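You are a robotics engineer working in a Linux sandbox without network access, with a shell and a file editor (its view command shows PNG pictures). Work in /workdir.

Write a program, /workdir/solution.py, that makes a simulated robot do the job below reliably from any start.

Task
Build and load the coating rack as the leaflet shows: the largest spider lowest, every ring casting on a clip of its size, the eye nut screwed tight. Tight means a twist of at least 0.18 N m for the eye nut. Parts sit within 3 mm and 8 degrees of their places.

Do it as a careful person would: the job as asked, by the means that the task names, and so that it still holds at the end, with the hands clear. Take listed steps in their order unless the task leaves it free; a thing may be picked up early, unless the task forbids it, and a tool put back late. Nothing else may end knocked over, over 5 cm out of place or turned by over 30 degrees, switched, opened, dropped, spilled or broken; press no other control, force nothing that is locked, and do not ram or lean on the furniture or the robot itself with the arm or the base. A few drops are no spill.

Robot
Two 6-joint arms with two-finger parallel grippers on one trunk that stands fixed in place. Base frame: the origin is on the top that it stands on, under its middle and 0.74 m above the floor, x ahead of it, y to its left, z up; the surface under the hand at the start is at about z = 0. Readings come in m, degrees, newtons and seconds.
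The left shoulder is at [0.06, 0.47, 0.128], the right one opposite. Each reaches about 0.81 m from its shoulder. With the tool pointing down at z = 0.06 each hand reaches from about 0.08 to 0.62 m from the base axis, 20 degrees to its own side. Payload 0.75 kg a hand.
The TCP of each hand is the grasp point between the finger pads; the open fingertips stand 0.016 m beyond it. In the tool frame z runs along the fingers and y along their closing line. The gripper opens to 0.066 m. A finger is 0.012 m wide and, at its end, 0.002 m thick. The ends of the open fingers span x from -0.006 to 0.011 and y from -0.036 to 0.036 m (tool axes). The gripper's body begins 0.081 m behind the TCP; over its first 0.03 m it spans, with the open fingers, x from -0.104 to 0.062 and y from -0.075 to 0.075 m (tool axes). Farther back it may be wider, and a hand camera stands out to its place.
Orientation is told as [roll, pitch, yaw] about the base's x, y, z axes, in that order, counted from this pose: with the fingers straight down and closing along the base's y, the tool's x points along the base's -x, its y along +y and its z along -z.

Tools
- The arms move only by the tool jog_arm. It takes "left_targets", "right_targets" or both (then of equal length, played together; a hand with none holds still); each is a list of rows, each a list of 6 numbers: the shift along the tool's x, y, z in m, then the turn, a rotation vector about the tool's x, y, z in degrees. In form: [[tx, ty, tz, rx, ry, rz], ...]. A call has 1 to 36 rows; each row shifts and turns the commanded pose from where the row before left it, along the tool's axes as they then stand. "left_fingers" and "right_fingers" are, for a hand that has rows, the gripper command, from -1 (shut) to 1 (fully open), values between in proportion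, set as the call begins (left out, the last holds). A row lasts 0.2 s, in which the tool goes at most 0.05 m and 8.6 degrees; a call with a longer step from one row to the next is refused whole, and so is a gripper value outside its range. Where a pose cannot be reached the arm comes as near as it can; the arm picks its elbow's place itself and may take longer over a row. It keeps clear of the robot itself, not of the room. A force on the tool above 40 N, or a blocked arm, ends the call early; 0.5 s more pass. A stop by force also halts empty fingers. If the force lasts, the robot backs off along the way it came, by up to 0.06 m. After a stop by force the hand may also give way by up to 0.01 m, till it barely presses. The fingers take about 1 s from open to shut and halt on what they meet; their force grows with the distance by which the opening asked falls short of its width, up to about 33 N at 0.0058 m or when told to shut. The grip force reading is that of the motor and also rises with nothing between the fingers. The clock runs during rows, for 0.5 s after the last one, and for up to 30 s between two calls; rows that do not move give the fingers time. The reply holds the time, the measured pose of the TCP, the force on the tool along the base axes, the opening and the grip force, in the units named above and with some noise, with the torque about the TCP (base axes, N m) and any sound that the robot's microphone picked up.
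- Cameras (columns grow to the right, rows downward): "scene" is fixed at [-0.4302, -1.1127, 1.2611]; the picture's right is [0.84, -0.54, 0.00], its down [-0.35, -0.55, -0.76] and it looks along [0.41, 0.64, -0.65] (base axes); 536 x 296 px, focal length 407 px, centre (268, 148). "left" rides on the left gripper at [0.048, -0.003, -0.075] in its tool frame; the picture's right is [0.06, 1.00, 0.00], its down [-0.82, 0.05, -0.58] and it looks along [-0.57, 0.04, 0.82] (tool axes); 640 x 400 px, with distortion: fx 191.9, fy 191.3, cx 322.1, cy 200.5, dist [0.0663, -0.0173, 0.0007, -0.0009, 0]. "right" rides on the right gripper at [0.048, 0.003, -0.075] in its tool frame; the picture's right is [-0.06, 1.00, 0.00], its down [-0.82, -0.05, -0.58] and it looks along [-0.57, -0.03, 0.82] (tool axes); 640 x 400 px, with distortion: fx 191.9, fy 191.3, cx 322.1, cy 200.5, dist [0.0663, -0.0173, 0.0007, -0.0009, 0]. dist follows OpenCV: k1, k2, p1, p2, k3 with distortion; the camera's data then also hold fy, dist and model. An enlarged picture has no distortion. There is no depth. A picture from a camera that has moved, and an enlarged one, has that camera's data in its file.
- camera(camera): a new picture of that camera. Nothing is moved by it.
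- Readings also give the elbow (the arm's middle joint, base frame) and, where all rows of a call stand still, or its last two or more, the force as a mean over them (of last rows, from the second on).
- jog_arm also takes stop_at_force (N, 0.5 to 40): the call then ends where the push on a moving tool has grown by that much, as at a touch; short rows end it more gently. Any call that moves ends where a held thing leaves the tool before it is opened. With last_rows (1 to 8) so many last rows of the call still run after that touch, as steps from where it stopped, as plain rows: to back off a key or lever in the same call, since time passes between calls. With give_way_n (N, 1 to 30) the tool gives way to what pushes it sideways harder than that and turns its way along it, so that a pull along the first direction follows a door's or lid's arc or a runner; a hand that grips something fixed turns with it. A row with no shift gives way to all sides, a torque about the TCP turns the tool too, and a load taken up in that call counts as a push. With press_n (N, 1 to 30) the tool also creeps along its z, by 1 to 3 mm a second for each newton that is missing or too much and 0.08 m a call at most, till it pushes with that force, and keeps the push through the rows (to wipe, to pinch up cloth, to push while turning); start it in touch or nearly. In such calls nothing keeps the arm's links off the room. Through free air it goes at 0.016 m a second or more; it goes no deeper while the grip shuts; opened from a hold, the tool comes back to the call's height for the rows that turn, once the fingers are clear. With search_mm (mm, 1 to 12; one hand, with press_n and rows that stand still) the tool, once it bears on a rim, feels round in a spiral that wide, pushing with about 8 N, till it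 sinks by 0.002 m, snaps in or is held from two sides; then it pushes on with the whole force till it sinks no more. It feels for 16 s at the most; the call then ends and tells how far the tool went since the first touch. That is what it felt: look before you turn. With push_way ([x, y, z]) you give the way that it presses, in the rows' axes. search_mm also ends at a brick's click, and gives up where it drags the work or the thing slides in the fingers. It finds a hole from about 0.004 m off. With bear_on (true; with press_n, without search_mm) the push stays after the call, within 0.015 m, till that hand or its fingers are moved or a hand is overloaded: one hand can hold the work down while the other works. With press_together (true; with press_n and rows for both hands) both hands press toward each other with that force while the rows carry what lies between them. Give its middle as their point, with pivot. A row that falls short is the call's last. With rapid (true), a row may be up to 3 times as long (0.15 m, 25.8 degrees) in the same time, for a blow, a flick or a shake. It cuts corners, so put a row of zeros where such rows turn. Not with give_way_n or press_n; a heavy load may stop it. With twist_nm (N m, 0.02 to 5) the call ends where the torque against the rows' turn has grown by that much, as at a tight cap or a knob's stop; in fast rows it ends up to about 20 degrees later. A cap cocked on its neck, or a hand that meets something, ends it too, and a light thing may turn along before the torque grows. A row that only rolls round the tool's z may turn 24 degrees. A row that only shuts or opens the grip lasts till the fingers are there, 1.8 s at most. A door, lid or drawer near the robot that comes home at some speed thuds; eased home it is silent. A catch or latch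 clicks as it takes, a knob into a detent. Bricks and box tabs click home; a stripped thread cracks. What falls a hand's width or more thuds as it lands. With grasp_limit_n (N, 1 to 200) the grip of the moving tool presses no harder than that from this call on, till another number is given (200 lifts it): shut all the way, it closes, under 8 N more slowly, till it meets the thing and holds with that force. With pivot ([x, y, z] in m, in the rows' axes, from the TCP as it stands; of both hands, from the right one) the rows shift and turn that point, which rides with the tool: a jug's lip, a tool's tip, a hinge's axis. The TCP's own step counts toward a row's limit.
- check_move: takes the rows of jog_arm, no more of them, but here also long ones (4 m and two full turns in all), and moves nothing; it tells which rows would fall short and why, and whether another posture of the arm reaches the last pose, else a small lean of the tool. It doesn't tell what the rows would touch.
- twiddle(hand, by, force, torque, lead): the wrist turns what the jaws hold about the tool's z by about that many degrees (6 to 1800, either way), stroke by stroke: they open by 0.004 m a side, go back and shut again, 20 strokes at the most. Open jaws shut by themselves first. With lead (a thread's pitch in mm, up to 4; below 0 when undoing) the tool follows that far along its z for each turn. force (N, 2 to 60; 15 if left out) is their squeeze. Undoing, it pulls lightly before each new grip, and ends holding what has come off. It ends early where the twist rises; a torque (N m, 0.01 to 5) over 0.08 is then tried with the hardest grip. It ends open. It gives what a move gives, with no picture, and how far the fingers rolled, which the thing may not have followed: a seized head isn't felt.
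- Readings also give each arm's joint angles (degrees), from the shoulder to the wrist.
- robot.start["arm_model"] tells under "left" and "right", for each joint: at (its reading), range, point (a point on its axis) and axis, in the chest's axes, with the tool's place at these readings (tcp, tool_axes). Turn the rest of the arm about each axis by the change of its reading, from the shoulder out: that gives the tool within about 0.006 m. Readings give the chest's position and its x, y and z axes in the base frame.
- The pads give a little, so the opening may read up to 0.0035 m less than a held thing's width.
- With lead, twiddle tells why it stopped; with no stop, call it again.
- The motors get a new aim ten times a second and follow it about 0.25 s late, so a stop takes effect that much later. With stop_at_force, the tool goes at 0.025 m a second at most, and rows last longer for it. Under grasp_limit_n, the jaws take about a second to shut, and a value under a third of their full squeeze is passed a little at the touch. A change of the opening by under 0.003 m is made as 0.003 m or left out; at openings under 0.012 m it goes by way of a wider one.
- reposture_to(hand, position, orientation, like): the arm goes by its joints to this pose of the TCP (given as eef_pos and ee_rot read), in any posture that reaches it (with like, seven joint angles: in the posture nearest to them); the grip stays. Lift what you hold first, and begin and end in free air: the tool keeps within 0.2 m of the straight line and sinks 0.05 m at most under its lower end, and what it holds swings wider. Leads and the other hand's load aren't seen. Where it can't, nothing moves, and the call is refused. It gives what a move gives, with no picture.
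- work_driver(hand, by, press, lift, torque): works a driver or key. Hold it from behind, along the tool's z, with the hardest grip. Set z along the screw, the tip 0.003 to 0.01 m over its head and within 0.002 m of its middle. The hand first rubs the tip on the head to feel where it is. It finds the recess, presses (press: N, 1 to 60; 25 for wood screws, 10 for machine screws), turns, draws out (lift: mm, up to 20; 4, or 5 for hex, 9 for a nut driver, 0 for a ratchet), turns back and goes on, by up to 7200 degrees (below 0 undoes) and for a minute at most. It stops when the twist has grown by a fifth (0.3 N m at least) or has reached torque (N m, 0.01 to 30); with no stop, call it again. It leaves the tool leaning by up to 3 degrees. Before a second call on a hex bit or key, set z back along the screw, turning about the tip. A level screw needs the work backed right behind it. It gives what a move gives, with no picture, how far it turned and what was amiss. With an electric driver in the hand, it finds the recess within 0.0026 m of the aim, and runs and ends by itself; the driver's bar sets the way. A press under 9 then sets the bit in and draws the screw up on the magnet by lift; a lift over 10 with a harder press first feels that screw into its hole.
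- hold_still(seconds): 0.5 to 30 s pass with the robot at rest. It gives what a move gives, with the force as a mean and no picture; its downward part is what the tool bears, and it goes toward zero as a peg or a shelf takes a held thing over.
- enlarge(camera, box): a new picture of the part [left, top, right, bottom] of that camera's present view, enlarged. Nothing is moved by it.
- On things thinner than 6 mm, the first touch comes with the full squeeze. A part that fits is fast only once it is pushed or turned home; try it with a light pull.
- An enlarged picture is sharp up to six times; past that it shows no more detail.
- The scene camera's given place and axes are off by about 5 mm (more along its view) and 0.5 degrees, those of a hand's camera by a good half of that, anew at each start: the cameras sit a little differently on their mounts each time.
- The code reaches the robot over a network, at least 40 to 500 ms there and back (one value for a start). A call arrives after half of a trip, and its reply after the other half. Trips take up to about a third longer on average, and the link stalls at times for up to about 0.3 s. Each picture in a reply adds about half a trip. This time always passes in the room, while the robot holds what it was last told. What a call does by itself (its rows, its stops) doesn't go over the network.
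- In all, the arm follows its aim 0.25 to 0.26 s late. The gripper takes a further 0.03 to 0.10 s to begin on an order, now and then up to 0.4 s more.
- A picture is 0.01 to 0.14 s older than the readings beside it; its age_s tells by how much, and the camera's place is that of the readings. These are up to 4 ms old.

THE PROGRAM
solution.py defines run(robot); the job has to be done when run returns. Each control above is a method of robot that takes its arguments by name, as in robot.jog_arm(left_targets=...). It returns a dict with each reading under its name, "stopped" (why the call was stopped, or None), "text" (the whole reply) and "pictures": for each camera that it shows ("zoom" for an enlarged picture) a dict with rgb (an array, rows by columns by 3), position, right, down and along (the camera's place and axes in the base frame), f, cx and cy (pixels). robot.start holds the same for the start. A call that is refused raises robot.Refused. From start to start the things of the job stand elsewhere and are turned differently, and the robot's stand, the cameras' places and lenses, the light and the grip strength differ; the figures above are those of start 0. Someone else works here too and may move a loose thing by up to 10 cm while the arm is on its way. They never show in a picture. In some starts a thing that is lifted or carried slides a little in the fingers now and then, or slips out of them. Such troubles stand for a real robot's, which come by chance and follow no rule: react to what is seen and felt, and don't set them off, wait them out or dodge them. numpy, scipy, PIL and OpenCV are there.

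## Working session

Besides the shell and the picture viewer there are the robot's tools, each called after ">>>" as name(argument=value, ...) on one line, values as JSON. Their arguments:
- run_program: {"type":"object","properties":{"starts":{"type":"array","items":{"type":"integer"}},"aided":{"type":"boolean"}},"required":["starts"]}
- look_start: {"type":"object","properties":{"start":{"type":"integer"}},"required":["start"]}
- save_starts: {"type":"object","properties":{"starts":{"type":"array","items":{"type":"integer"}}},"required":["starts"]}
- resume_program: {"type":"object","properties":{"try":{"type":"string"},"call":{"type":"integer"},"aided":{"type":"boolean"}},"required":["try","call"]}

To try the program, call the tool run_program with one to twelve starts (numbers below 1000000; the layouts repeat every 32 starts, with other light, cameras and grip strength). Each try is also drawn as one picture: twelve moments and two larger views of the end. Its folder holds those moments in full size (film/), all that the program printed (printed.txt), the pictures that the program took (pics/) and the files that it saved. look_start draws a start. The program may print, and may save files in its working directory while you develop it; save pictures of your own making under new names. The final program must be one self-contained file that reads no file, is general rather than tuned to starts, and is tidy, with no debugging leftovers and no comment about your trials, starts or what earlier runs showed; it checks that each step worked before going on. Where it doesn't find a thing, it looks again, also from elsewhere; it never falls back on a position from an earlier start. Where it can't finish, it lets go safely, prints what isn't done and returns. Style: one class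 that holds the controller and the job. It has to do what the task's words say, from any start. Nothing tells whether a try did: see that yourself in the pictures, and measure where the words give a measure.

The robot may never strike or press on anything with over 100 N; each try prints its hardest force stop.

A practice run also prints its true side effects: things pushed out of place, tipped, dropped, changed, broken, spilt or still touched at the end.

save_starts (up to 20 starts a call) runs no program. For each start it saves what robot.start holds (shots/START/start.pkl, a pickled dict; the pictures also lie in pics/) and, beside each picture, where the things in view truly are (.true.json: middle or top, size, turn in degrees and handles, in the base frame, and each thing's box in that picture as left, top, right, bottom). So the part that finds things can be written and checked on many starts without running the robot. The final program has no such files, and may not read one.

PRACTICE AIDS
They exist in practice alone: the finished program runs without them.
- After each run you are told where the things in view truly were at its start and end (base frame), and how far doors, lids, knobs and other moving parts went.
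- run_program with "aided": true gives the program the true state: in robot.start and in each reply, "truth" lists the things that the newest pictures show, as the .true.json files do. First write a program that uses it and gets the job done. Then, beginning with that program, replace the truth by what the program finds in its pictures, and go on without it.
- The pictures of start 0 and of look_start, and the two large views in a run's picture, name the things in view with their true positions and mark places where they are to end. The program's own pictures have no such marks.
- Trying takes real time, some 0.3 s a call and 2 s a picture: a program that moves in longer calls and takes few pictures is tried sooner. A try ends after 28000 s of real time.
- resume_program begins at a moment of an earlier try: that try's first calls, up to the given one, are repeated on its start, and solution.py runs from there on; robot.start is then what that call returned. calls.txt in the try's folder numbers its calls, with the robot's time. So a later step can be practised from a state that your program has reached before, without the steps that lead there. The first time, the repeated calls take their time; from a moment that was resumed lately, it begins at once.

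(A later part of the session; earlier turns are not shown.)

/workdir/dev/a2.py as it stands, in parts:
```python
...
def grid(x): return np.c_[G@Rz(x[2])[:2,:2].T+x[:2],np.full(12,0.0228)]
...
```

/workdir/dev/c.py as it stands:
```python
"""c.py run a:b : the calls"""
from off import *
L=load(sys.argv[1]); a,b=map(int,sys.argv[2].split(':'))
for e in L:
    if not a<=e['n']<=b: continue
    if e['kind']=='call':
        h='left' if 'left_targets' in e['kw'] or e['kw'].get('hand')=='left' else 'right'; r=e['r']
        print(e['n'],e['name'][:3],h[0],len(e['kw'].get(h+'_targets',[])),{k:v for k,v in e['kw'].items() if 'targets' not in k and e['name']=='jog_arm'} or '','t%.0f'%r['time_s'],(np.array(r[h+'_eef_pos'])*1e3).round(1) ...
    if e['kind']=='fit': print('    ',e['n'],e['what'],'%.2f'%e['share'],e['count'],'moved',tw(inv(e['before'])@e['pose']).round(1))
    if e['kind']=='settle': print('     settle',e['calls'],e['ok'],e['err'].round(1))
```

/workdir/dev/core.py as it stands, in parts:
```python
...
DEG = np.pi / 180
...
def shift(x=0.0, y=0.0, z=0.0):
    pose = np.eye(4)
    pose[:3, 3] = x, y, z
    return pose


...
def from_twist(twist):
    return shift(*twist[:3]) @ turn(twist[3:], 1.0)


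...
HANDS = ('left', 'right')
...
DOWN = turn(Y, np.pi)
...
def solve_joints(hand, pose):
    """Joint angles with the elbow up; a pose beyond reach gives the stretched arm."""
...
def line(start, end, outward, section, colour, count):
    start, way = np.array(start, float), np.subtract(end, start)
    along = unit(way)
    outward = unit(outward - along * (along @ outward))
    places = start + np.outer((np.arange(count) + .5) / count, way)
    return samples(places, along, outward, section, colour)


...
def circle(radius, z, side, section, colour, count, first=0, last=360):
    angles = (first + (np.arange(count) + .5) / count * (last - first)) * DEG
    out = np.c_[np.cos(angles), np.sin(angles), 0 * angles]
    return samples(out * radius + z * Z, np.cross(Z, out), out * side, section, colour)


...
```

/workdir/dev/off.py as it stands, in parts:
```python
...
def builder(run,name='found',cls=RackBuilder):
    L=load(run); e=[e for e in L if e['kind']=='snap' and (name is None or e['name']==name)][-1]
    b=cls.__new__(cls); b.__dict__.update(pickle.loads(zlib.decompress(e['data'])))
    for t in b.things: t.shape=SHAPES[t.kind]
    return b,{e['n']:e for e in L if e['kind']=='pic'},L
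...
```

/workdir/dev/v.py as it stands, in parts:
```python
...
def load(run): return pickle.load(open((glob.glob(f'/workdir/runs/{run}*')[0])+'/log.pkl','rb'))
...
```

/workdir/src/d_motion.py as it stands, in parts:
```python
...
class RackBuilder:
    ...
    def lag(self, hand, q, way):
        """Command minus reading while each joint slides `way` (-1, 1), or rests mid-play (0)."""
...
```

>>> run_program(starts=[0,2,7,11], aided=true)

```text
start 0: the program ran to its end; ended at 1540 s after 836 calls; force stops 0; side effects: none; picture: runs/028_start0/film.png
truly, at the start (base frame, m): spacer middle [0.45, -0.172, 0.008], turned -62.0 degrees; large spider middle [0.22, -0.088, 0.01], turned -36.0 degrees; large ring casting middle [0.206, 0.498, 0.023], turned 5.0 degrees; large ring casting middle [0.212, 0.432, 0.023], turned 5.0 degrees; large ring casting middle [0.218, 0.366, 0.023], turned 5.0 degrees; large ring casting middle [0.224, 0.3, 0.023], turned 5.0 degrees; spacer middle [0.423, -0.246, 0.008], turned 51.0 degrees; medium spider middle [0.198, -0.274, 0.01], turned -69.0 degrees; medium ring casting middle [0.283, 0.504, 0.023], turned 5.0 degrees; medium ring casting middle [0.289, 0.439, 0.023], turned 5.0 degrees; medium ring casting middle [0.295, 0.373, 0.023], turned 5.0 degrees; medium ring casting middle [0.301, 0.307, 0.023], turned 5.0 degrees; spacer middle [0.435, -0.303, 0.008], turned -62.0 degrees; small spider middle [0.405, -0.039, 0.01], turned -24.0 degrees; small ring casting middle [0.351, 0.51, 0.023], turned 5.0 degrees; small ring casting middle [0.357, 0.445, 0.023], turned 5.0 degrees
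truly, at the end (base frame, m): spacer middle [0.31, 0.16, 0.098], turned 30.0 degrees; large spider middle [0.31, 0.16, 0.044], turned 92.0 degrees; large ring casting middle [0.235, 0.157, 0.039], turned -179.0 degrees; large ring casting middle [0.313, 0.085, 0.039], turned -89.0 degrees; large ring casting middle [0.385, 0.164, 0.039], turned 1.0 degrees; spacer middle [0.31, 0.16, 0.062], turned 80.0 degrees; medium spider middle [0.31, 0.16, 0.08], turned 44.0 degrees; medium ring casting middle [0.266, 0.116, 0.075], turned -136.0 degrees; medium ring casting middle [0.355, 0.117, 0.075], turned -45.0 degrees; medium ring casting middle [0.353, 0.205, 0.075], turned 45.0 degrees; spacer middle [0.31, 0.161, 0.026], turned -91.0 degrees; small spider middle [0.31, 0.16, 0.116], turned -90.0 degrees; small ring casting middle [0.312, 0.109, 0.111], turned -90.0 degrees; small ring casting middle [0.308, 0.21, 0.111], turned 90.0 degrees; small ring casting middle [0.36, 0.161, 0.111], turned 0.0 degrees; small ring casting middle [0.26, 0.158, 0.111], turned 179.0 degrees
105S> 120S  [159 unseen spacer]
162LS 208LR 230LR 265LR 295LR 325S> 349S 380MS> 402MS 437MR 462MR 492MR 532MR 563S> 586S 619SS 645SR 680SR 708SR 735SR 768C> 793C Stopping: no hand can get at the lying nut.
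Not done: eye nut not tight.
cpu 84 calls 836

start 2: the program ran to its end; ended at 667 s after 313 calls; force stops 0; side effects: none; picture: runs/028_start2/film.png
truly, at the start (base frame, m): spacer middle [0.437, -0.401, 0.008], turned -100.0 degrees; large spider middle [0.285, -0.275, 0.01], turned -45.0 degrees; large ring casting middle [0.218, 0.099, 0.023], turned 31.0 degrees; spacer middle [0.465, -0.447, 0.008], turned -64.0 degrees; medium spider middle [0.26, -0.487, 0.01], turned -59.0 degrees; medium ring casting middle [0.217, 0.253, 0.023], turned 31.0 degrees; medium ring casting middle [0.251, 0.196, 0.023], turned 31.0 degrees; medium ring casting middle [0.285, 0.139, 0.023], turned 31.0 degrees; spacer middle [0.427, -0.547, 0.008], turned -128.0 degrees; small spider middle [0.444, -0.255, 0.01], turned -45.0 degrees; small ring casting middle [0.241, 0.344, 0.023], turned 31.0 degrees; small ring casting middle [0.275, 0.287, 0.023], turned 31.0 degrees; small ring casting middle [0.31, 0.231, 0.023], turned 31.0 degrees; small ring casting middle [0.344, 0.174, 0.023], turned 31.0 degrees; brass collar middle [0.582, -0.282, 0.005], turned -172.0 degrees; eye nut middle [0.494, -0.531, 0.008], turned 85.0 degrees
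truly, at the end (base frame, m): spacer middle [0.31, -0.04, 0.026], turned 71.0 degrees; large spider middle [0.31, -0.04, 0.044], turned 91.0 degrees; large ring casting middle [0.235, -0.043, 0.039], turned -179.0 degrees; large ring casting middle [0.307, 0.035, 0.039], turned 90.0 degrees; large ring casting middle [0.312, -0.115, 0.039], turned -89.0 degrees; large ring casting middle [0.218, 0.099, 0.023], turned 31.0 degrees; spacer middle [0.465, -0.447, 0.008], turned -64.0 degrees; medium spider middle [0.26, -0.487, 0.01], turned -59.0 degrees; medium ring casting middle [0.183, 0.309, 0.023], turned 31.0 degrees; medium ring casting middle [0.217, 0.253, 0.023], turned 31.0 degrees; medium ring casting middle [0.251, 0.196, 0.023], turned 31.0 degrees; medium ring casting middle [0.285, 0.139, 0.023], turned 31.0 degrees; spacer middle [0.427, -0.547, 0.008], turned -128.0 degrees; small spider middle [0.444, -0.255, 0.01], turned -45.0 degrees; small ring casting middle [0.241, 0.344, 0.023], turned 31.0 degrees; small ring casting middle [0.275, 0.287, 0.023], turned 31.0 degrees
103S 138LS 172LR 202LR 237LR> 253LR> 279LR  [301 rack [ 2.4 -2.1  0.   0.   0.  -0. ]]
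Stopping: no hand can get at the large ring.
Not done: 2 x spacer not fitted, 1 x collar not fitted, 1 x medium spider not fitted, 1 x small spider not fitted, 1 x large ring not fitted, 4 x medium ring not fitted, 4 x small ring not fitted, eye nut not tight.
cpu 30 calls 313

start 7: the program ran to its end; ended at 652 s after 307 calls; force stops 0; side effects: none; picture: runs/028_start7/film.png
truly, at the start (base frame, m): spacer middle [0.411, -0.5, 0.008], turned -77.0 degrees; large spider middle [0.285, -0.375, 0.01], turned -45.0 degrees; large ring casting middle [0.128, 0.227, 0.023], turned -3.0 degrees; large ring casting middle [0.124, 0.161, 0.023], turned -3.0 degrees; large ring casting middle [0.121, 0.096, 0.023], turned -3.0 degrees; large ring casting middle [0.117, 0.03, 0.023], turned -3.0 degrees; spacer middle [0.466, -0.587, 0.008], turned -82.0 degrees; medium spider middle [0.241, -0.528, 0.01], turned -52.0 degrees; medium ring casting middle [0.206, 0.223, 0.023], turned -3.0 degrees; medium ring casting middle [0.202, 0.157, 0.023], turned -3.0 degrees; medium ring casting middle [0.198, 0.091, 0.023], turned -3.0 degrees; medium ring casting middle [0.195, 0.025, 0.023], turned -3.0 degrees; spacer middle [0.439, -0.629, 0.008], turned -95.0 degrees; small spider middle [0.445, -0.355, 0.01], turned -45.0 degrees; small ring casting middle [0.274, 0.218, 0.023], turned -3.0 degrees; small ring casting middle [0.27, 0.153, 0.023], turned -3.0 degrees
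truly, at the end (base frame, m): spacer middle [0.411, -0.5, 0.008], turned -77.0 degrees; large spider middle [0.31, -0.14, 0.044], turned 90.0 degrees; large ring casting middle [0.386, -0.138, 0.039], turned 0.0 degrees; large ring casting middle [0.311, -0.214, 0.039], turned -90.0 degrees; large ring casting middle [0.235, -0.141, 0.039], turned 179.0 degrees; large ring casting middle [0.117, 0.03, 0.023], turned -3.0 degrees; spacer middle [0.466, -0.587, 0.008], turned -82.0 degrees; medium spider middle [0.241, -0.528, 0.01], turned -52.0 degrees; medium ring casting middle [0.206, 0.223, 0.023], turned -3.0 degrees; medium ring casting middle [0.202, 0.157, 0.023], turned -3.0 degrees; medium ring casting middle [0.198, 0.091, 0.023], turned -3.0 degrees; medium ring casting middle [0.195, 0.025, 0.023], turned -3.0 degrees; spacer middle [0.31, -0.14, 0.026], turned -47.0 degrees; small spider middle [0.445, -0.355, 0.01], turned -45.0 degrees; small ring casting middle [0.274, 0.218, 0.023], turned -3.0 degrees; small ring casting middle [0.27, 0.153, 0.023], turned -3.0 degrees
101S  [136 unseen spacer]
140LS 174LR 203LR> 227LR 250LR> 270LR  [295 rack [0.3 3.1 0.  0.  0.  0. ]]
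Stopping: no hand can get at the large ring.
Not done: 2 x spacer not fitted, 1 x collar not fitted, 1 x medium spider not fitted, 1 x small spider not fitted, 1 x large ring not fitted, 4 x medium ring not fitted, 4 x small ring not fitted, eye nut not tight.
cpu 32 calls 307

start 11: the program ran to its end; ended at 1865 s after 979 calls; force stops 0; side effects: none; picture: runs/028_start11/film.png
truly, at the start (base frame, m): spacer middle [0.427, -0.327, 0.008], turned -91.0 degrees; large spider middle [0.285, -0.225, 0.01], turned -45.0 degrees; large ring casting middle [0.255, 0.439, 0.023], turned -10.0 degrees; large ring casting middle [0.243, 0.374, 0.023], turned -10.0 degrees; large ring casting middle [0.232, 0.309, 0.023], turned -10.0 degrees; large ring casting middle [0.221, 0.244, 0.023], turned -10.0 degrees; spacer middle [0.395, -0.383, 0.008], turned -90.0 degrees; medium spider middle [0.27, -0.395, 0.01], turned -45.0 degrees; medium ring casting middle [0.332, 0.426, 0.023], turned -10.0 degrees; medium ring casting middle [0.32, 0.361, 0.023], turned -10.0 degrees; medium ring casting middle [0.309, 0.296, 0.023], turned -10.0 degrees; medium ring casting middle [0.298, 0.231, 0.023], turned -10.0 degrees; spacer middle [0.422, -0.55, 0.008], turned 75.0 degrees; small spider middle [0.445, -0.205, 0.01], turned -45.0 degrees; small ring casting middle [0.399, 0.414, 0.023], turned -10.0 degrees; small ring casting middle [0.387, 0.349, 0.023], turned -10.0 degrees
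truly, at the end (base frame, m): spacer middle [0.316, 0.014, 0.062], turned 42.0 degrees; large spider middle [0.316, 0.014, 0.044], turned -105.0 degrees; large ring casting middle [0.243, 0.032, 0.039], turned 164.0 degrees; large ring casting middle [0.389, -0.005, 0.039], turned -16.0 degrees; large ring casting middle [0.334, 0.086, 0.039], turned 74.0 degrees; large ring casting middle [0.298, -0.059, 0.039], turned -105.0 degrees; spacer middle [0.315, 0.014, 0.098], turned 43.0 degrees; medium spider middle [0.316, 0.014, 0.08], turned -153.0 degrees; medium ring casting middle [0.287, 0.069, 0.075], turned 115.0 degrees; medium ring casting middle [0.371, 0.043, 0.075], turned 26.0 degrees; medium ring casting middle [0.345, -0.041, 0.075], turned -63.0 degrees; medium ring casting middle [0.261, -0.015, 0.075], turned -153.0 degrees; spacer middle [0.315, 0.014, 0.026], turned 113.0 degrees; small spider middle [0.316, 0.014, 0.116], turned -108.0 degrees; small ring casting middle [0.364, 0.0, 0.111], turned -18.0 degrees; small ring casting middle [0.33, 0.062, 0.111], turned 73.0 degrees
97S 129LS 168LR 191LR 211LR 237LR> 254LR  [273 rack [ 2.5 -1.6  0.   0.   0.  -0. ]]
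286S 320MS 352MR 382MR 403MR 430MR 454S 496SS 529SR 564SR 585SR 620SR 650C 690LN> 720N Trying again: the nut has shifted in the fingers.
 [738 put away]
784N Trying again: the nut has shifted in the fingers.
 [804 put away]
819N  |13 |9 |9 |9 |9 |21  8 6 4 5 4 4 8 18 24 18 13 16 5 18 20 14 14 15 13 7 3 base 0.04
 [969 find rack]
Stopping: could not find the rack.
Not done: eye nut not tight.
cpu 69 calls 979
```

```bash
cd /workdir && cat dev/off.py dev/q1.py && python3 dev/c.py 028_start11 935:979 | cut -c1-190
```

```text
"""offline helper: a builder restored from a run's snapshot"""
import sys,zlib; sys.path.insert(0,'/workdir/dev')
from v import *
from core import *
np.set_printoptions(precision=2,suppress=True,linewidth=170)
def tw(T): return to_twist(T)*[1e3,1e3,1e3,57.3,57.3,57.3]
def builder(run,name='found',cls=RackBuilder):
    L=load(run); e=[e for e in L if e['kind']=='snap' and (name is None or e['name']==name)][-1]
    b=cls.__new__(cls); b.__dict__.update(pickle.loads(zlib.decompress(e['data'])))
    for t in b.things: t.shape=SHAPES[t.kind]
    return b,{e['n']:e for e in L if e['kind']=='pic'},L
def draw(pic,*fits,sc=.7,txt=''):
    im=cv2.resize(cv2.resize(pic['rgb'][:,:,::-1],(640,400)),None,fx=sc,fy=sc,interpolation=cv2.INTER_AREA)
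    for f in fits:
        if f.count:
            for u,g in zip(f.outline.uv,f.good): cv2.circle(im,tuple(np.round((u*[640/pic['rgb'].shape[1],400/pic['rgb'].shape[0]]+.5)*sc-.5).astype(int).tolist()),1,(0,0,255) if g else (255,255,0),-1)
        txt+=' %.2f'%f.share
    cv2.putText(im,txt,(4,14),0,0.5,(255,0,255),1); return im
def sheet(ims,cols=4,out='/workdir/view/a.png'):
    ims=list(ims)
    while len(ims)%cols: ims.append(ims[0]*0)
    cv2.imwrite(out,np.vstack([np.hstack(ims[i:i+cols]) for i in range(0,len(ims),cols)]))
from off import *
import time
def desc(w):
    P=w.goal.pose@w.grasp.pose
    return '%s c%.1f t%d%s'%(w.hand[0],w.cost,np.arccos(min(1,-P[2,2]))/DEG,(' s%d'%(w.goal.cost/20*1e3) if w.goal.cost>.03 else '') if w.goal.final else ' ->(%d,%d)'%tuple(w.goal.pose[:2,3]*1e3))
def inst(b,kinds,seats,seat=None):
    out=[]
    for k in range(4):
        t0=time.time()
        try: w=b.plan([t for t in b.all_of(*kinds) if not t.fitted],seats)
        except RuntimeError as e: print('  FAIL',kinds,e); return None
        out.append(desc(w)+(' %.0fs'%(time.time()-t0) if time.time()-t0>3 else '')); t=w.thing; t.pose=w.goal.pose; t.kind=t.kind.replace('lying ',''); t.shape=SHAPES[t.kind]
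        if w.goal.final:
            if seat is not None: t.pose[2,3]=seat
            t.fitted=True; break
    print(' | '.join(out),end=';  '); return t
for run in sys.argv[1:]:
    b,P,L=builder(run); print('\n==',run,b.stand.pose[:2,3])
    for t in b.all_of('nut'):
        if t.pose[2,2]<.5: t.kind='lying nut'; t.shape=SHAPES[t.kind]
    h=FLANGE_TOP
    for size in SIZES:
        inst(b,('spacer',),b.post_seats('spacer',h),h); h+=.016
        sp=inst(b,(size+' spider',),b.post_seats(size+' spider',h),h); h+=.02
        print('\n   ',end='')
        for k in range(4): inst(b,(size+' ring',),[b.goal(b.clip_seat(sp,k),.03,0,True)])
        print()
    inst(b,('collar',),b.post_seats('collar',h),h); h+=.01
    if b.all_of(*NUTS): inst(b,NUTS,b.post_seats('nut',h),h)
935 jog l 8  t1775 [306.5  12.8 160.7] [0.9, 0.9, -121.4] F [-1.0, 1.9, -2.5] T [-0.09, -0.06, 0.01] w 0.0211 27.9 
936 jog l 8  t1777 [306.6  12.7 160.7] [0.4, 1.3, -141.1] F [-1.7, 2.1, -2.9] T [-0.14, -0.08, 0.06] w 0.0211 28.0 
937 jog l 8  t1780 [306.5  12.6 160.7] [-0.2, 1.4, -160.8] F [0.5, 0.1, 0.4] T [-0.07, 0.0, 0.0] w 0.0211 27.9 
938 jog l 2 {'left_fingers': 0.5757575757575757} t1781 [306.1  12.8 163.7] [-0.1, 1.4, -161.3] F [-2.1, 1.9, -1.8] T [-0.07, -0.02, 0.01] w 0.0521 0.0 
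     939 small spider 0.79 66 moved [-1.9  1.6 -0.8 -0.1 -0.  -3.2]
940 jog l 20  t1786 [306.   12.5 160. ] [1.5, -0.4, -71.4] F [1.7, -2.5, 0.0] T [-0.06, -0.02, -0.02] w 0.0521 0.0 
941 jog l 20  t1791 [304.9  13.  160.7] [-0.3, -1.2, 18.6] F [1.7, -4.6, 0.9] T [0.07, 0.09, 0.01] w 0.0521 0.0 
942 jog l 4  t1792 [304.7  13.4 163.1] [-0.7, -1.3, 18.3] F [3.0, -4.0, 0.7] T [0.06, 0.04, 0.01] w 0.0521 0.1 
943 jog l 4  t1794 [303.3  12.3 160.7] [-0.5, -1.3, 18.3] F [-0.3, 0.8, 0.9] T [-0.02, 0.0, 0.0] w 0.0521 0.0 
944 jog l 4  t1795 [305.5  13.4 162.3] [-0.9, -1.3, 18.4] F [0.5, -2.2, -0.5] T [-0.01, -0.01, 0.01] w 0.0521 0.0 
945 jog l 4  t1796 [304.4  14.5 164.2] [-0.4, -1.2, 18.9] F [0.1, 0.2, 0.0] T [0.08, 0.01, -0.01] w 0.0521 0.2 
     settle 4 False [-0.2  1.  -3.6 -0.1  0.1 -0.2]
946 jog l 2 {'left_fingers': -1.0} t1798 [303.4  13.3 162.9] [-0.4, -1.3, 18.8] F [-0.7, 1.8, -0.3] T [-0.06, -0.06, 0.01] w 0.0211 27.9 
947 jog l 8  t1800 [303.5  13.6 162.9] [0.4, -1.2, -1.3] F [-0.6, 1.8, -4.2] T [-0.07, 0.02, 0.08] w 0.0211 28.4 
948 jog l 8  t1802 [303.9  13.8 162.7] [1.0, -0.7, -21.4] F [-0.8, 1.2, -4.3] T [0.0, 0.02, 0.06] w 0.0211 27.6 
949 jog l 8  t1804 [304.1  14.  162.6] [1.4, 0.1, -41.1] F [-0.1, -0.1, -3.2] T [0.05, 0.06, 0.04] w 0.0211 27.9 
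950 jog l 8  t1807 [304.4  14.2 162.7] [1.3, 0.9, -61.0] F [-1.2, 0.4, -3.6] T [0.05, -0.02, 0.05] w 0.0211 28.0 
951 jog l 8  t1809 [304.8  14.4 162.7] [0.8, 1.7, -81.0] F [-0.3, 2.0, -4.3] T [0.02, 0.02, 0.04] w 0.0211 27.7 
952 jog l 8  t1811 [305.3  14.4 162.8] [-0.1, 2.1, -100.6] F [-1.0, 2.0, -5.6] T [-0.01, 0.03, 0.04] w 0.0211 28.1 
953 jog l 8  t1814 [305.6  14.1 163.1] [-1.1, 2.1, -119.9] F [-0.8, 0.3, -3.3] T [0.04, 0.1, 0.08] w 0.0211 27.8 
954 jog l 8  t1816 [306.5  14.3 163.2] [-2.1, 1.7, -138.8] F [-1.6, 2.0, -4.9] T [0.01, 0.01, 0.18] w 0.0213 27.5 
955 jog l 5  t1818 [306.5  14.5 163.4] [-2.7, 1.7, -140.9] F [-2.9, 1.3, -4.9] T [0.04, 0.01, 0.24] w 0.0213 27.5 
956 jog l 5  t1819 [306.7  14.5 163.5] [-3.3, 1.7, -142.9] F [-2.2, 2.6, -5.4] T [-0.02, 0.01, 0.18] w 0.0213 28.3 
957 jog l 5  t1821 [306.7  14.7 163.9] [-3.9, 1.6, -144.9] F [-2.8, 4.6, -11.7] T [-0.06, -0.07, 0.13] w 0.0213 28.4 
958 jog l 5  t1822 [307.2  14.7 164.4] [-4.3, 1.5, -147.1] F [-2.3, 4.6, -10.7] T [-0.03, -0.11, 0.16] w 0.0213 27.9 
959 jog l 5  t1824 [309.7  14.6 167.3] [-4.5, 1.4, -149.9] F [0.0, 0.6, -1.8] T [0.03, 0.0, 0.05] w 0.0189 28.3 
960 jog l 5  t1826 [314.   16.4 171.6] [-4.6, 1.2, -151.7] F [-2.2, 5.3, -7.1] T [-0.27, -0.14, 0.18] w 0.0078 27.8 
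961 jog l 5  t1827 [315.6  16.1 172. ] [-5.1, 1.1, -153.6] F [-0.3, -0.9, -3.9] T [-0.19, -0.05, 0.2] w 0.0078 27.5 
962 jog l 5  t1829 [317.3  15.6 172.6] [-5.6, 0.9, -155.5] F [-0.3, -2.5, -1.3] T [-0.16, -0.09, 0.14] w 0.0078 27.8 
963 jog l 5  t1831 [318.1  15.2 172.9] [-6.1, 0.7, -157.6] F [-0.7, 0.2, -5.7] T [-0.22, -0.11, 0.14] w 0.0081 28.0 
964 jog l 5  t1832 [318.9  14.7 173.4] [-6.5, 0.5, -159.8] F [-2.8, 3.2, -10.5] T [-0.3, -0.08, 0.15] w 0.0081 28.2 
965 jog l 5  t1834 [320.2  14.5 175.6] [-4.9, 0.5, -162.3] F [0.5, -0.4, -5.3] T [-0.22, -0.07, 0.13] w 0.0076 28.4 
966 jog l 5  t1836 [321.3  14.  176.1] [-5.5, 0.1, -165.0] F [-1.1, 2.9, -5.3] T [-0.27, -0.07, 0.07] w 0.0078 28.1 
967 jog l 5  t1837 [323.5  13.7 176.6] [-3.9, 0.3, -167.8] F [1.9, -2.9, 0.3] T [-0.11, 0.01, 0.03] w 0.0073 27.6 
968 jog l 2 {'left_fingers': 0.5757575757575757} t1839 [323.5  13.1 178.1] [-3.6, 0.3, -168.1] F [-0.1, 0.1, -2.3] T [-0.03, -0.06, 0.01] w 0.0516 0.0 
     969 small spider 0.22 20 moved [ 4.5  1.5 -1.  -0.6 -0.1 -5.1]
970 jog l 33  t1847 [265.1  97.1 334.1] [-14.3, -5.9, 1.1] F [0.5, -1.4, -2.0] T [-0.06, -0.02, 0.01] w 0.0516 0.1 
971 jog l 2 {'left_fingers': 1.0} t1848 [264.1  97.2 334.2] [-14.2, -5.7, 1.0] F [0.4, 0.3, -0.4] T [-0.05, -0.06, 0.03] w 0.0656 0.2 
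     972 small spider 0.61 73 moved [ 11.3  -2.2  -1.4  -0.1   0.5 -17.1]
973 jog l 9  t1852 [291.5 131.1 333.2] [-3.4, -2.2, 2.3] F [-1.8, 3.4, -2.5] T [-0.05, -0.04, 0.05] w 0.0656 0.1 
     974 small spider 0.18 23 moved [-17.6  14.6  -0.7  -0.1   0.2 -39.6]
975 jog l 12  t1856 [244.1  74.5 342. ] [-25.1, -8.4, 0.5] F [0.9, -3.0, 2.0] T [0.07, 0.01, -0.02] w 0.0656 0.0 
     976 small spider 0.62 69 moved [ 11.6  -1.7  -1.   -0.1   0.4 -16.9]
977 jog l 2 {'left_fingers': 0.987878787878788} t1858 [244.   74.7 342. ] [-25.1, -8.4, 0.5] F [1.4, -1.5, 1.4] T [0.05, -0.01, 0.0] w 0.0656 0.2 
978 jog l 24  t1864 [254.4 469.  273.4] [0.9, -1.0, 2.2] F [0.8, 0.1, -0.5] T [-0.03, -0.06, 0.01] w 0.0656 0.0 
979 jog r 2 {'right_fingers': 0.9969696969696968} t1865 [ 246.9 -471.9  269.3] [-2.6, 0.0, -1.4] F [0.6, 0.2, 0.7] T [0.02, -0.04, 0.01] w 0.0659 0.0 
```

```bash
cd /workdir && python3 dev/v.py 028_start11 list 690:979 | cut -c1-150 | head -70
```

```text
690 r z5.9 collar 1.00 44 (312,9,126)
693 r z4.2 lying nut 0.84 47 (417,-430,14)
696 r z3.4 lying nut 0.86 48 (416,-430,15)
707 r z3.3 lying nut 0.85 41 (417,-430,50)
725 l z4.4 nut 0.80 37 (274,159,2)
728 l z3.7 nut 0.74 34 (274,159,2)
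737 l z3.6 nut 0.39 14 (269,154,35)
738 l z2.9 nut 0.70 26 (276,160,37); nut 0.66 25 (276,156,39); nut 0.64 25 (276,164,31)
747 l full nut 0.43 20 (172,169,0); nut 0.35 6 (121,698,0); lying nut 0.29 6 (648,384,14)
749 l full lying nut 0.61 34 (657,396,14); nut 0.52 15 (175,169,0); nut 0.50 6 (146,706,0)
750 l z5.9 lying nut 0.39 22 (656,394,14); nut 0.25 11 (628,410,-1)
752 l full nut 0.45 20 (174,170,-0); nut 0.38 6 (164,699,0); nut 0.30 13 (342,193,-0)
754 l full nut 0.50 21 (661,413,-0); lying nut 0.41 23 (702,410,14); lying nut 0.41 23 (680,444,14)
756 l full nut 0.53 10 (174,173,-0); lying nut 0.46 13 (501,-634,14); lying nut 0.41 14 (187,-635,14)
758 l full lying nut 0.48 15 (658,-630,14); lying nut 0.37 15 (555,-626,14); nut 0.36 16 (521,-387,0)
760 l full nut 0.75 9 (308,-67,0); nut 0.42 19 (621,415,0); lying nut 0.34 19 (663,423,13)
762 l full nut 0.37 15 (618,450,-0); nut 0.35 16 (678,476,-0); lying nut 0.34 18 (716,406,14)
766 r full nut 0.85 11 (724,512,-0); nut 0.67 30 (291,197,-0); nut 0.63 29 (364,184,-0)
767 r z5.8 nut 0.33 15 (372,181,0); lying nut 0.21 12 (390,220,13)
768 r z5.9 nut 0.40 18 (291,195,0); lying nut 0.16 9 (290,197,13)
770 r full nut 0.54 25 (362,182,-0); lying nut 0.50 17 (253,-693,14); nut 0.47 19 (219,206,-0)
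772 r full nut 0.37 14 (540,-452,-0); lying nut 0.35 12 (356,-695,14); nut 0.30 8 (332,-675,0)
774 r full nut 0.44 19 (537,-455,-0); lying nut 0.30 17 (84,-411,13); nut 0.29 13 (203,-683,-0)
776 r full nut 0.34 17 (477,-690,-0); lying nut 0.34 19 (530,-383,14); lying nut 0.34 19 (550,-462,14)
778 r full nut 0.59 27 (368,183,-0); nut 0.48 21 (631,406,-0); lying nut 0.34 19 (652,504,14)
779 r z6.1 nut 0.33 15 (376,181,0); lying nut 0.29 16 (398,191,13)
781 r full nut 0.39 18 (541,-464,0); lying nut 0.36 20 (667,-407,14); lying nut 0.30 17 (559,-468,14)
783 r full nut 1.00 39 (175,166,1); lying nut 0.61 17 (200,-694,14); nut 0.53 24 (246,203,-0)
784 r z5.9 nut 1.00 39 (176,165,2); lying nut 0.27 15 (179,155,14)
788 l z4.4 nut 0.93 43 (174,167,3)
791 l z3.7 nut 0.82 37 (174,167,3)
803 l z3.6 nut 0.47 17 (170,170,38)
804 l z2.9 nut 0.71 25 (175,169,33); nut 0.71 25 (176,170,32); nut 0.67 24 (175,169,33)
812 l full nut 0.56 27 (451,496,-0); nut 0.53 20 (616,432,0); nut 0.46 19 (657,413,-0)
814 l full nut 0.46 21 (714,417,0); lying nut 0.39 7 (154,514,14); lying nut 0.36 20 (748,424,14)
816 l full nut 0.50 7 (146,698,0); lying nut 0.29 6 (175,730,14); nut 0.28 12 (363,179,0)
818 l full nut 0.62 30 (450,496,-0); lying nut 0.43 24 (655,416,14); lying nut 0.41 23 (691,487,14)
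819 l z5.9 nut 0.98 44 (452,495,3); lying nut 0.20 11 (442,499,14)
822 l z4.5 nut 0.91 41 (452,496,2)
828 l z3.7 nut 0.91 42 (452,496,2)
840 l z3.6 nut 0.75 27 (453,496,35)
842 l z1.9 small spider 0.83 81 (312,12,105)
869 l z1.7 small spider 0.82 69 (310,13,105)
887 l z1.8 small spider 0.81 69 (310,13,105)
905 l z1.7 small spider 0.86 66 (309,15,105)
923 l z1.8 small spider 0.80 67 (308,15,105)
939 l z1.8 small spider 0.79 66 (307,17,105)
969 l z2.1 small spider 0.22 20 (311,18,105)
972 l z1.6 small spider 0.61 73 (318,15,105)
974 l z1.4 small spider 0.18 23 (289,32,105)
976 l z1.6 small spider 0.62 69 (318,15,105)
```

```bash
cd /workdir && cat > dev/st.py <<'E'
from off import *
for run in sys.argv[1:]:
    L=load(run); S=[e for e in L if e['kind']=='settle']
    c=np.array([e['calls'] for e in S]); d=np.array([norm(e['err'][:3]) for e in S])
    print(run,len(S),'calls',np.bincount(c),'err p50 %.2f p90 %.2f max %.2f'%(np.median(d),np.percentile(d,90),d.max()),'bad at',[(e['n'],round(norm(e['err'][:3]),1)) for e in S if norm(e['err'][:3])>1.6])
    b=builder(run,None)[0]
    for h in HANDS: print('   ',h,b.lag_learned[h][1]/DEG,b.lag_learned[h][-1]/DEG)
    for what in ('confirm','grip'):
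        N=[e for e in L if e['kind']=='note' and e['what']==what and e['off'] is not None]
        for k in ('spacer','spider','ring','collar','nut'):
            o=np.array([e['off'] for e in N if k in e['thing']])
            if len(o) and what=='confirm': print('   ',what,k,len(o),'max',np.abs(o).max(0).round(1))
E
python3 dev/st.py 028_start0 028_start2 028_start7 028_start11; python3 dev/v.py 028_start11 725,728,737,738,788,791,803,804,828,840,972,976 4 .5
```

```text
028_start0 84 calls [14 14 12 10  6  4  6  6 12] err p50 0.68 p90 1.26 max 4.58 bad at [(181, np.float64(2.5)), (400, np.float64(4.6)), (520, np.float64(2.1)), (594, np.float64(1.8)), (685, np.float64(1.6))]
    left [-0.02 -0.04  0.47  0.13  0.03 -0.28] [-0.09 -0.27  0.11  0.08 -0.19 -0.5 ]
    right [ 0.06  0.54 -0.14 -0.06  0.1   0.25] [-0.05 -0.26  0.21  0.    0.05  0.13]
    confirm spacer 2 max [0.4 0.9 0.6 0.2 0.  0. ]
    confirm spider 3 max [1.8 0.9 0.7 0.4 0.4 0.6]
    confirm ring 12 max [1.2 1.1 2.9 0.7 1.1 1.9]
    confirm collar 1 max [0.1 0.6 0.2 0.5 0.1 0. ]
028_start2 24 calls [6 2 3 4 3 1 1 0 4] err p50 0.67 p90 1.21 max 2.24 bad at [(163, np.float64(2.2))]
    left [ 0.19 -0.05 -0.   -0.12 -0.18  0.32] [ 0.01 -0.23  0.21 -0.23  0.09  0.07]
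    right [ 0.13  0.03 -0.1   0.14  0.26  0.18] [-0.01  0.   -0.32 -0.23  0.36 -0.04]
    confirm spacer 1 max [0.2 0.3 0.8 0.2 0.1 0. ]
    confirm spider 1 max [0.6 1.  0.7 0.  0.1 0.2]
    confirm ring 3 max [0.7 0.6 0.6 0.7 1.2 0.2]
028_start7 24 calls [8 2 1 5 2 3 1 1 1] err p50 0.66 p90 1.35 max 1.89 bad at [(191, np.float64(1.9))]
    left [ 0.13  0.    0.19  0.02 -0.36 -0.08] [-0.15 -0.03  0.32  0.04 -0.21 -0.33]
    right [-0.08 -0.09  0.53  0.08  0.06 -0.05] [-0.13 -0.21  0.02 -0.03 -0.13 -0.3 ]
    confirm spider 1 max [0.5 0.6 0.  0.  0.  0.1]
    confirm ring 3 max [0.6 0.8 0.9 0.7 1.1 0.6]
028_start11 87 calls [19 15 15  5  9  3  1  4 16] err p50 0.69 p90 1.52 max 3.73 bad at [(159, np.float64(1.6)), (312, np.float64(2.0)), (718, np.float64(3.1)), (827, np.float64(1.7)), (851, np.float64(2.5)), (893, np.float64(2.0)), (911, np.float64(1.6)), (945, np.float64(3.7))]
    left [-0.12  0.26  0.32  0.12  0.04  0.14] [-0.34 -0.08  0.19  0.11 -0.14 -0.1 ]
    right [-0.11  0.12  0.64 -0.03  0.27 -0.37] [-0.24 -0.44 -0.3   0.07 -0.14 -0.39]
    confirm spacer 3 max [0.7 0.3 1.3 0.2 0.1 0. ]
    confirm spider 3 max [0.7 0.7 0.6 0.2 0.3 0.3]
    confirm ring 12 max [1.8 1.1 3.1 0.7 1.4 2.7]
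    confirm collar 1 max [0.2 1.5 0.1 0.1 0.1 0. ]
```

View /workdir/view/a.png

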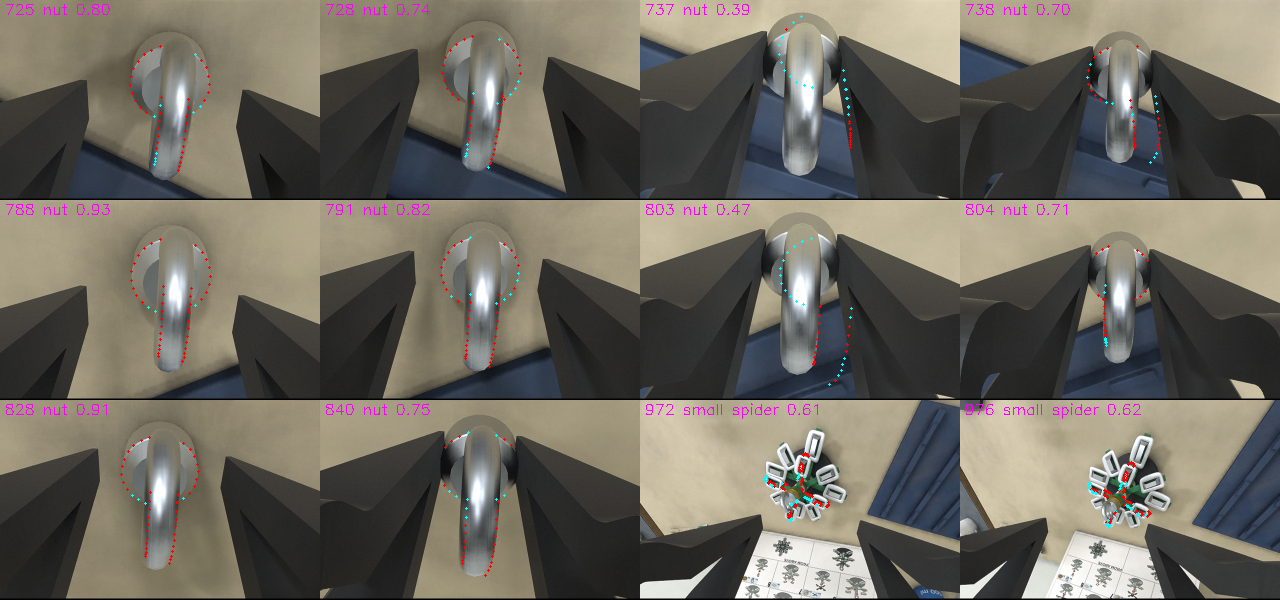

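```bash
cd /workdir && cat > dev/jl.py <<'E'
from off import *
def reading(r,h):
    p=shift(*r[h+'_eef_pos']); p[:3,:3]=Rotation.from_euler('xyz',r[h+'_ee_rot'],degrees=True).as_matrix(); return p@DOWN
def series(run):
    L=load(run); aim={}; out=[]; last={}
    for e in L:
        if e['kind']!='call': continue
        kw,r=e['kw'],e['r']
        if e['name']=='reposture_to':
            h=kw['hand']; p=shift(*kw['position']); p[:3,:3]=Rotation.from_euler('xyz',kw['orientation'],degrees=True).as_matrix(); aim[h]=p@DOWN
        elif e['name']=='jog_arm':
            h='left' if 'left_targets' in kw else 'right'
            if h not in aim: continue
            path=[solve_joints(h,aim[h])]
            for row in kw[h+'_targets']: aim[h]=aim[h]@from_twist(np.r_[row[:3],np.array(row[3:])*DEG]); path.append(solve_joints(h,aim[h]))
            if r['stopped']: del aim[h]; continue
            q=solve_joints(h,reading(r,h))
            if h in last: out.append(dict(n=e['n'],h=h,path=np.array(path),c0=path[0],c=path[-1],q0=last[h],q=q,rows=len(kw[h+'_targets']),t=r['time_s'],F=r[h+'_wrist_force'],fing=h+'_fingers' in kw))
        for h in HANDS: last[h]=solve_joints(h,reading(r,h))
    return out
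if __name__=='__main__':
    a,b=map(int,sys.argv[2].split(':'))
    for s in series(sys.argv[1]):
        if a<=s['n']<=b: print(s['n'],s['h'][0],'%2d'%s['rows'],'dc',(s['c']-s['c0'])[:5]/DEG,'dq',(s['q']-s['q0'])[:5]/DEG,'lag',(s['c']-s['q'])[:5]/DEG)
E
python3 dev/jl.py 028_start11 940:946;echo; python3 dev/jl.py 028_start11 709:718; echo;  python3 dev/jl.py 028_start0 391:400; echo; python3 dev/jl.py 028_start0 172:181
```

```text
940 l 20 dc [ 0.21 -1.49  2.29  0.1  -1.72] dq [ 0.03 -0.52  1.61 -0.02 -1.6 ] lag [-0.07 -2.4   1.33  0.35 -0.97]
941 l 20 dc [-0.09  0.05 -0.04  0.07  0.19] dq [-0.03 -0.11  0.06  0.28  0.2 ] lag [-0.14 -2.23  1.24  0.14 -0.99]
942 l  4 dc [ 0.15 -0.52  0.22  0.05 -0.27] dq [ 0.01 -0.5   0.4  -0.03 -0.32] lag [-0.   -2.25  1.06  0.22 -0.93]
943 l  4 dc [ 0.02  1.78  0.   -0.03 -0.12] dq [ 0.21  0.25  0.03 -0.04 -0.08] lag [-0.19 -0.72  1.03  0.22 -0.97]
944 l  4 dc [-0.32 -1.74 -0.   -0.04 -0.08] dq [-0.3  -0.34  0.29  0.07 -0.34] lag [-0.21 -2.12  0.74  0.12 -0.71]
945 l  4 dc [ 0.24  1.66 -0.68  0.07  1.06] dq [ 0.05  0.12 -0.58  0.01  0.98] lag [-0.02 -0.58  0.64  0.18 -0.63]
946 l  2 dc [0. 0. 0. 0. 0.] dq [ 0.2   0.13  0.03 -0.1  -0.17] lag [-0.22 -0.71  0.61  0.28 -0.45]

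709 r 14 dc [ 5.25  8.1  11.99 -8.78 -9.95] dq [  5.08   7.74  11.78  -8.63 -10.25] lag [ 0.05 -1.98  2.44 -1.08 -0.89]
710 r  7 dc [ 0.14  2.99  0.87 -1.71 -1.57] dq [ 0.03  2.4   0.89 -2.01 -1.73] lag [ 0.15 -1.39  2.41 -0.78 -0.73]
711 r  4 dc [ 0.05 -2.2  -0.   -0.    0.  ] dq [-0.01 -0.17  0.43 -0.25 -0.27] lag [ 0.21 -3.42  1.98 -0.54 -0.46]
712 r  4 dc [ 0.09 -0.13  0.14 -0.08 -0.13] dq [-0.01 -0.16  0.25  0.06 -0.15] lag [ 0.3  -3.39  1.87 -0.68 -0.45]
713 r  4 dc [ 0.09 -0.13  0.14 -0.11 -0.07] dq [ 0.11  0.08 -0.4   0.27  0.25] lag [ 0.28 -3.61  2.41 -1.06 -0.77]
714 r  4 dc [ 0.04 -0.14  0.13 -0.14 -0.14] dq [-0.02 -0.2   0.47 -0.06 -0.5 ] lag [ 0.34 -3.54  2.08 -1.13 -0.4 ]
715 r  4 dc [ 0.05 -0.13  0.02 -0.13  0.42] dq [ 0.06  0.04 -0.16 -0.02  0.29] lag [ 0.34 -3.72  2.26 -1.24 -0.27]
716 r  4 dc [ 0.02 -0.09 -0.   -0.11 -0.37] dq [ 0.03 -0.1   0.21 -0.4  -0.12] lag [ 0.34 -3.71  2.05 -0.96 -0.53]
717 r  4 dc [-0.35  0.    0.    0.51  0.53] dq [-0.01 -0.05  0.24  0.3   0.27] lag [-0.   -3.65  1.81 -0.75 -0.26]
718 r  4 dc [ 0.36  0.    0.   -0.51 -0.56] dq [-0.    0.01 -0.1  -0.2  -0.05] lag [ 0.36 -3.66  1.91 -1.06 -0.78]

391 r 35 dc [ 16.57  33.73 -46.93  -1.95   1.05] dq [ 16.45  32.68 -47.34  -1.51   1.43] lag [ 0.15 -0.25 -0.26 -0.36 -0.04]
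392 r  7 dc [ 0.06  2.81  2.46 -0.41 -5.21] dq [ 0.17  2.43  2.11 -0.79 -4.57] lag [ 0.04  0.13  0.09  0.02 -0.67]
393 r  4 dc [-0.05  0.   -0.    0.22  0.  ] dq [-0.06 -0.01  0.12  0.19 -0.64] lag [ 0.04  0.14 -0.03  0.05 -0.03]
394 r  4 dc [ 0.1   0.14 -0.33 -0.07  0.14] dq [0. 0. 0. 0. 0.] lag [ 0.14  0.28 -0.36 -0.02  0.11]
395 r  4 dc [0.02 0.13 0.   0.   0.  ] dq [ 0.    0.02 -0.03 -0.    0.01] lag [ 0.16  0.39 -0.33 -0.02  0.1 ]
396 r  4 dc [-0.16  0.13 -0.03 -0.    0.01] dq [ 0.04 -0.02  0.03 -0.1  -0.08] lag [-0.03  0.54 -0.4   0.08  0.19]
397 r  4 dc [ 0.04  0.14  0.03 -0.1  -0.08] dq [-0.    0.06 -0.09  0.    0.02] lag [ 0.01  0.62 -0.28 -0.02  0.09]
398 r  4 dc [-0.    0.13  0.33  0.    0.02] dq [-0.02 -0.03  0.2  -0.03 -0.3 ] lag [ 0.02  0.78 -0.14  0.01  0.42]
399 r  4 dc [-0.02  0.14 -0.65 -0.03  0.25] dq [-0.01  0.11 -0.16  0.03  0.19] lag [ 0.01  0.81 -0.63 -0.05  0.47]
400 r  4 dc [-0.01  0.07  0.6   0.03  0.09] dq [ 0.12  0.04 -0.03 -0.35  0.04] lag [-0.12  0.83  0.01  0.33  0.52]

173 l  7 dc [ 0.34  2.95  0.41  0.92 -1.54] dq [ 0.04  1.26  0.31  1.23 -1.55] lag [ 0.1  -0.32 -0.05  0.21  0.01]
174 l  4 dc [ 0.06 -1.79  0.   -0.6   0.12] dq [-0.01 -0.02  0.02 -0.21  0.18] lag [ 0.17 -2.09 -0.08 -0.18 -0.05]
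175 l  4 dc [ 0.04 -0.02 -0.46  0.34 -0.12] dq [ 0.18 -0.16  0.08 -0.11 -0.34] lag [ 0.02 -1.95 -0.62  0.27  0.17]
176 l  4 dc [-0.34  1.8  -0.41 -0.11  0.25] dq [-0.22  0.31 -0.36 -0.09  0.22] lag [-0.1  -0.45 -0.68  0.25  0.2 ]
177 l  4 dc [ 0.29 -1.75  0.89  0.37 -0.04] dq [ 0.27 -0.02  0.02  0.19  0.07] lag [-0.08 -2.18  0.2   0.43  0.09]
178 l  4 dc [-0.24 -0.07  0.13 -0.28 -0.14] dq [-0.2  -0.16  0.44  0.24 -0.08] lag [-0.12 -2.09 -0.11 -0.09  0.03]
179 l  4 dc [ 0.17  0.87 -0.88 -0.34  0.11] dq [ 0.01 -0.01 -0.09 -0.4   0.02] lag [ 0.04 -1.21 -0.9  -0.03  0.13]
180 l  4 dc [ 0.01 -0.01 -0.03  0.6  -0.14] dq [ 0.01  0.02 -0.45  0.23  0.12] lag [ 0.04 -1.23 -0.48  0.34 -0.12]
181 l  4 dc [-0.1   0.01  0.84 -0.55 -0.08] dq [ 0.03 -0.07  0.13 -0.18 -0.17] lag [-0.08 -1.15  0.24 -0.03 -0.04]
```

```bash
cd /workdir && cat > dev/jl2.py <<'E'
from jl import *
import matplotlib; matplotlib.use('Agg'); import matplotlib.pyplot as plt
runs=sys.argv[1:]; fig,ax=plt.subplots(2*len(runs),1,figsize=(14,3.2*2*len(runs)/1.3))
for i,run in enumerate(runs):
    S=series(run)
    for j,h in enumerate(HANDS):
        a=ax[2*i+j]; s=[x for x in S if x['h']==h]; n=[x['n'] for x in s]; lag=np.array([x['c']-x['q'] for x in s])/DEG
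        for k in range(6): a.plot(n,lag[:,k],'.',ms=3,label=str(k+1))
        a.set_ylim(-4,3); a.set_title(run+h); a.grid()
        for e in load(run):
            if e['kind']=='call' and e['name']=='reposture_to' and e['kw']['hand']==h: a.axvline(e['n'])
ax[0].legend(ncol=6); plt.tight_layout(); plt.savefig('/workdir/view/a.png',dpi=90)
E
python3 dev/jl2.py 028_start11 028_start0
```

```text
Traceback (most recent call last):
  File "/workdir/dev/jl2.py", line 2, in <module>
    import matplotlib; matplotlib.use('Agg'); import matplotlib.pyplot as plt
    ^^^^^^^^^^^^^^^^^
ModuleNotFoundError: No module named 'matplotlib'
```

View /workdir/view/a.png

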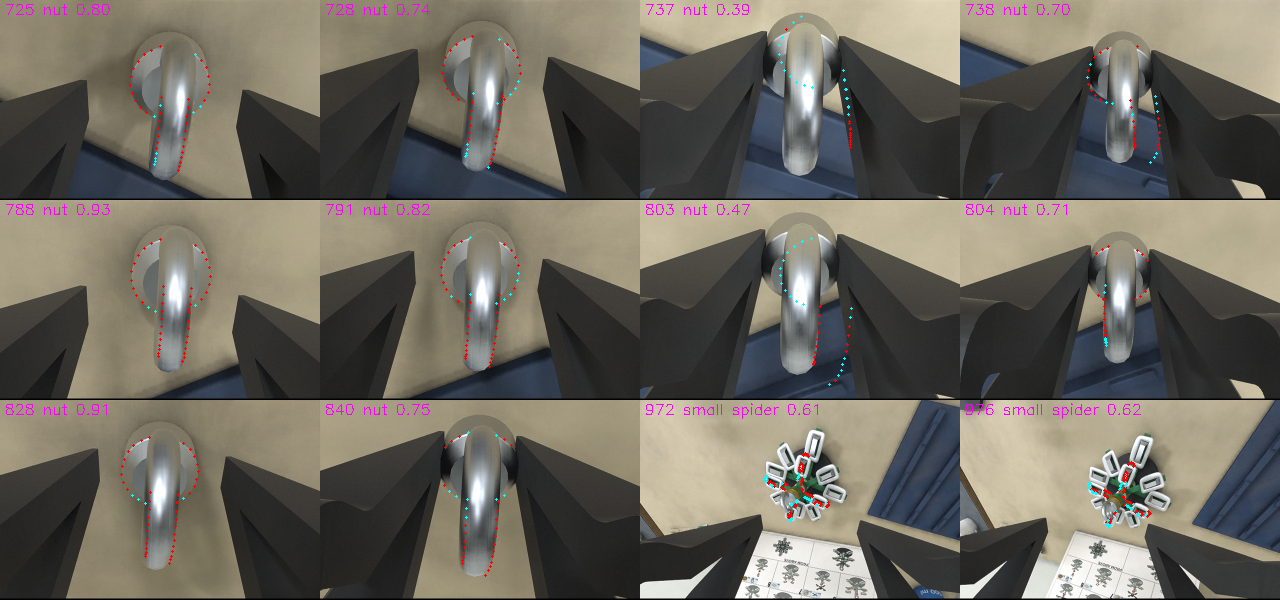

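```bash
cd /workdir && cat > dev/jl2.py <<'E'
from jl import *
runs=sys.argv[1:]; ims=[]; COL=[(0,0,0),(0,0,255),(0,160,0),(255,0,0),(255,0,255),(0,200,200)]
for run in runs:
    S=series(run); N=S[-1]['n']
    for h in HANDS:
        im=np.full((210,1300,3),255,'u1'); px=lambda n,v:(int(n/N*1290),int(90-v*30))
        for v in range(-3,3): cv2.line(im,px(0,v),px(N,v),(200,200,200) if v else (90,90,90))
        for n in range(0,N,100): cv2.putText(im,str(n),px(n,-3.8),0,.4,(0,0,0))
        for e in load(run):
            if e['kind']=='call' and e['name']=='reposture_to' and e['kw']['hand']==h: cv2.line(im,px(e['n'],3),px(e['n'],-4),(0,140,255))
        for x in S:
            if x['h']==h:
                for k in range(6): cv2.circle(im,px(x['n'],(x['c']-x['q'])[k]/DEG),2,COL[k],-1)
        cv2.putText(im,run+h+' (1 black 2 red 3 green 4 blue 5 magenta 6 yellow)',(5,12),0,.45,(0,0,0)); ims.append(im)
cv2.imwrite('/workdir/view/a.png',np.vstack(ims))
E
python3 dev/jl2.py 028_start11 028_start0
```

```text
(no output)
```

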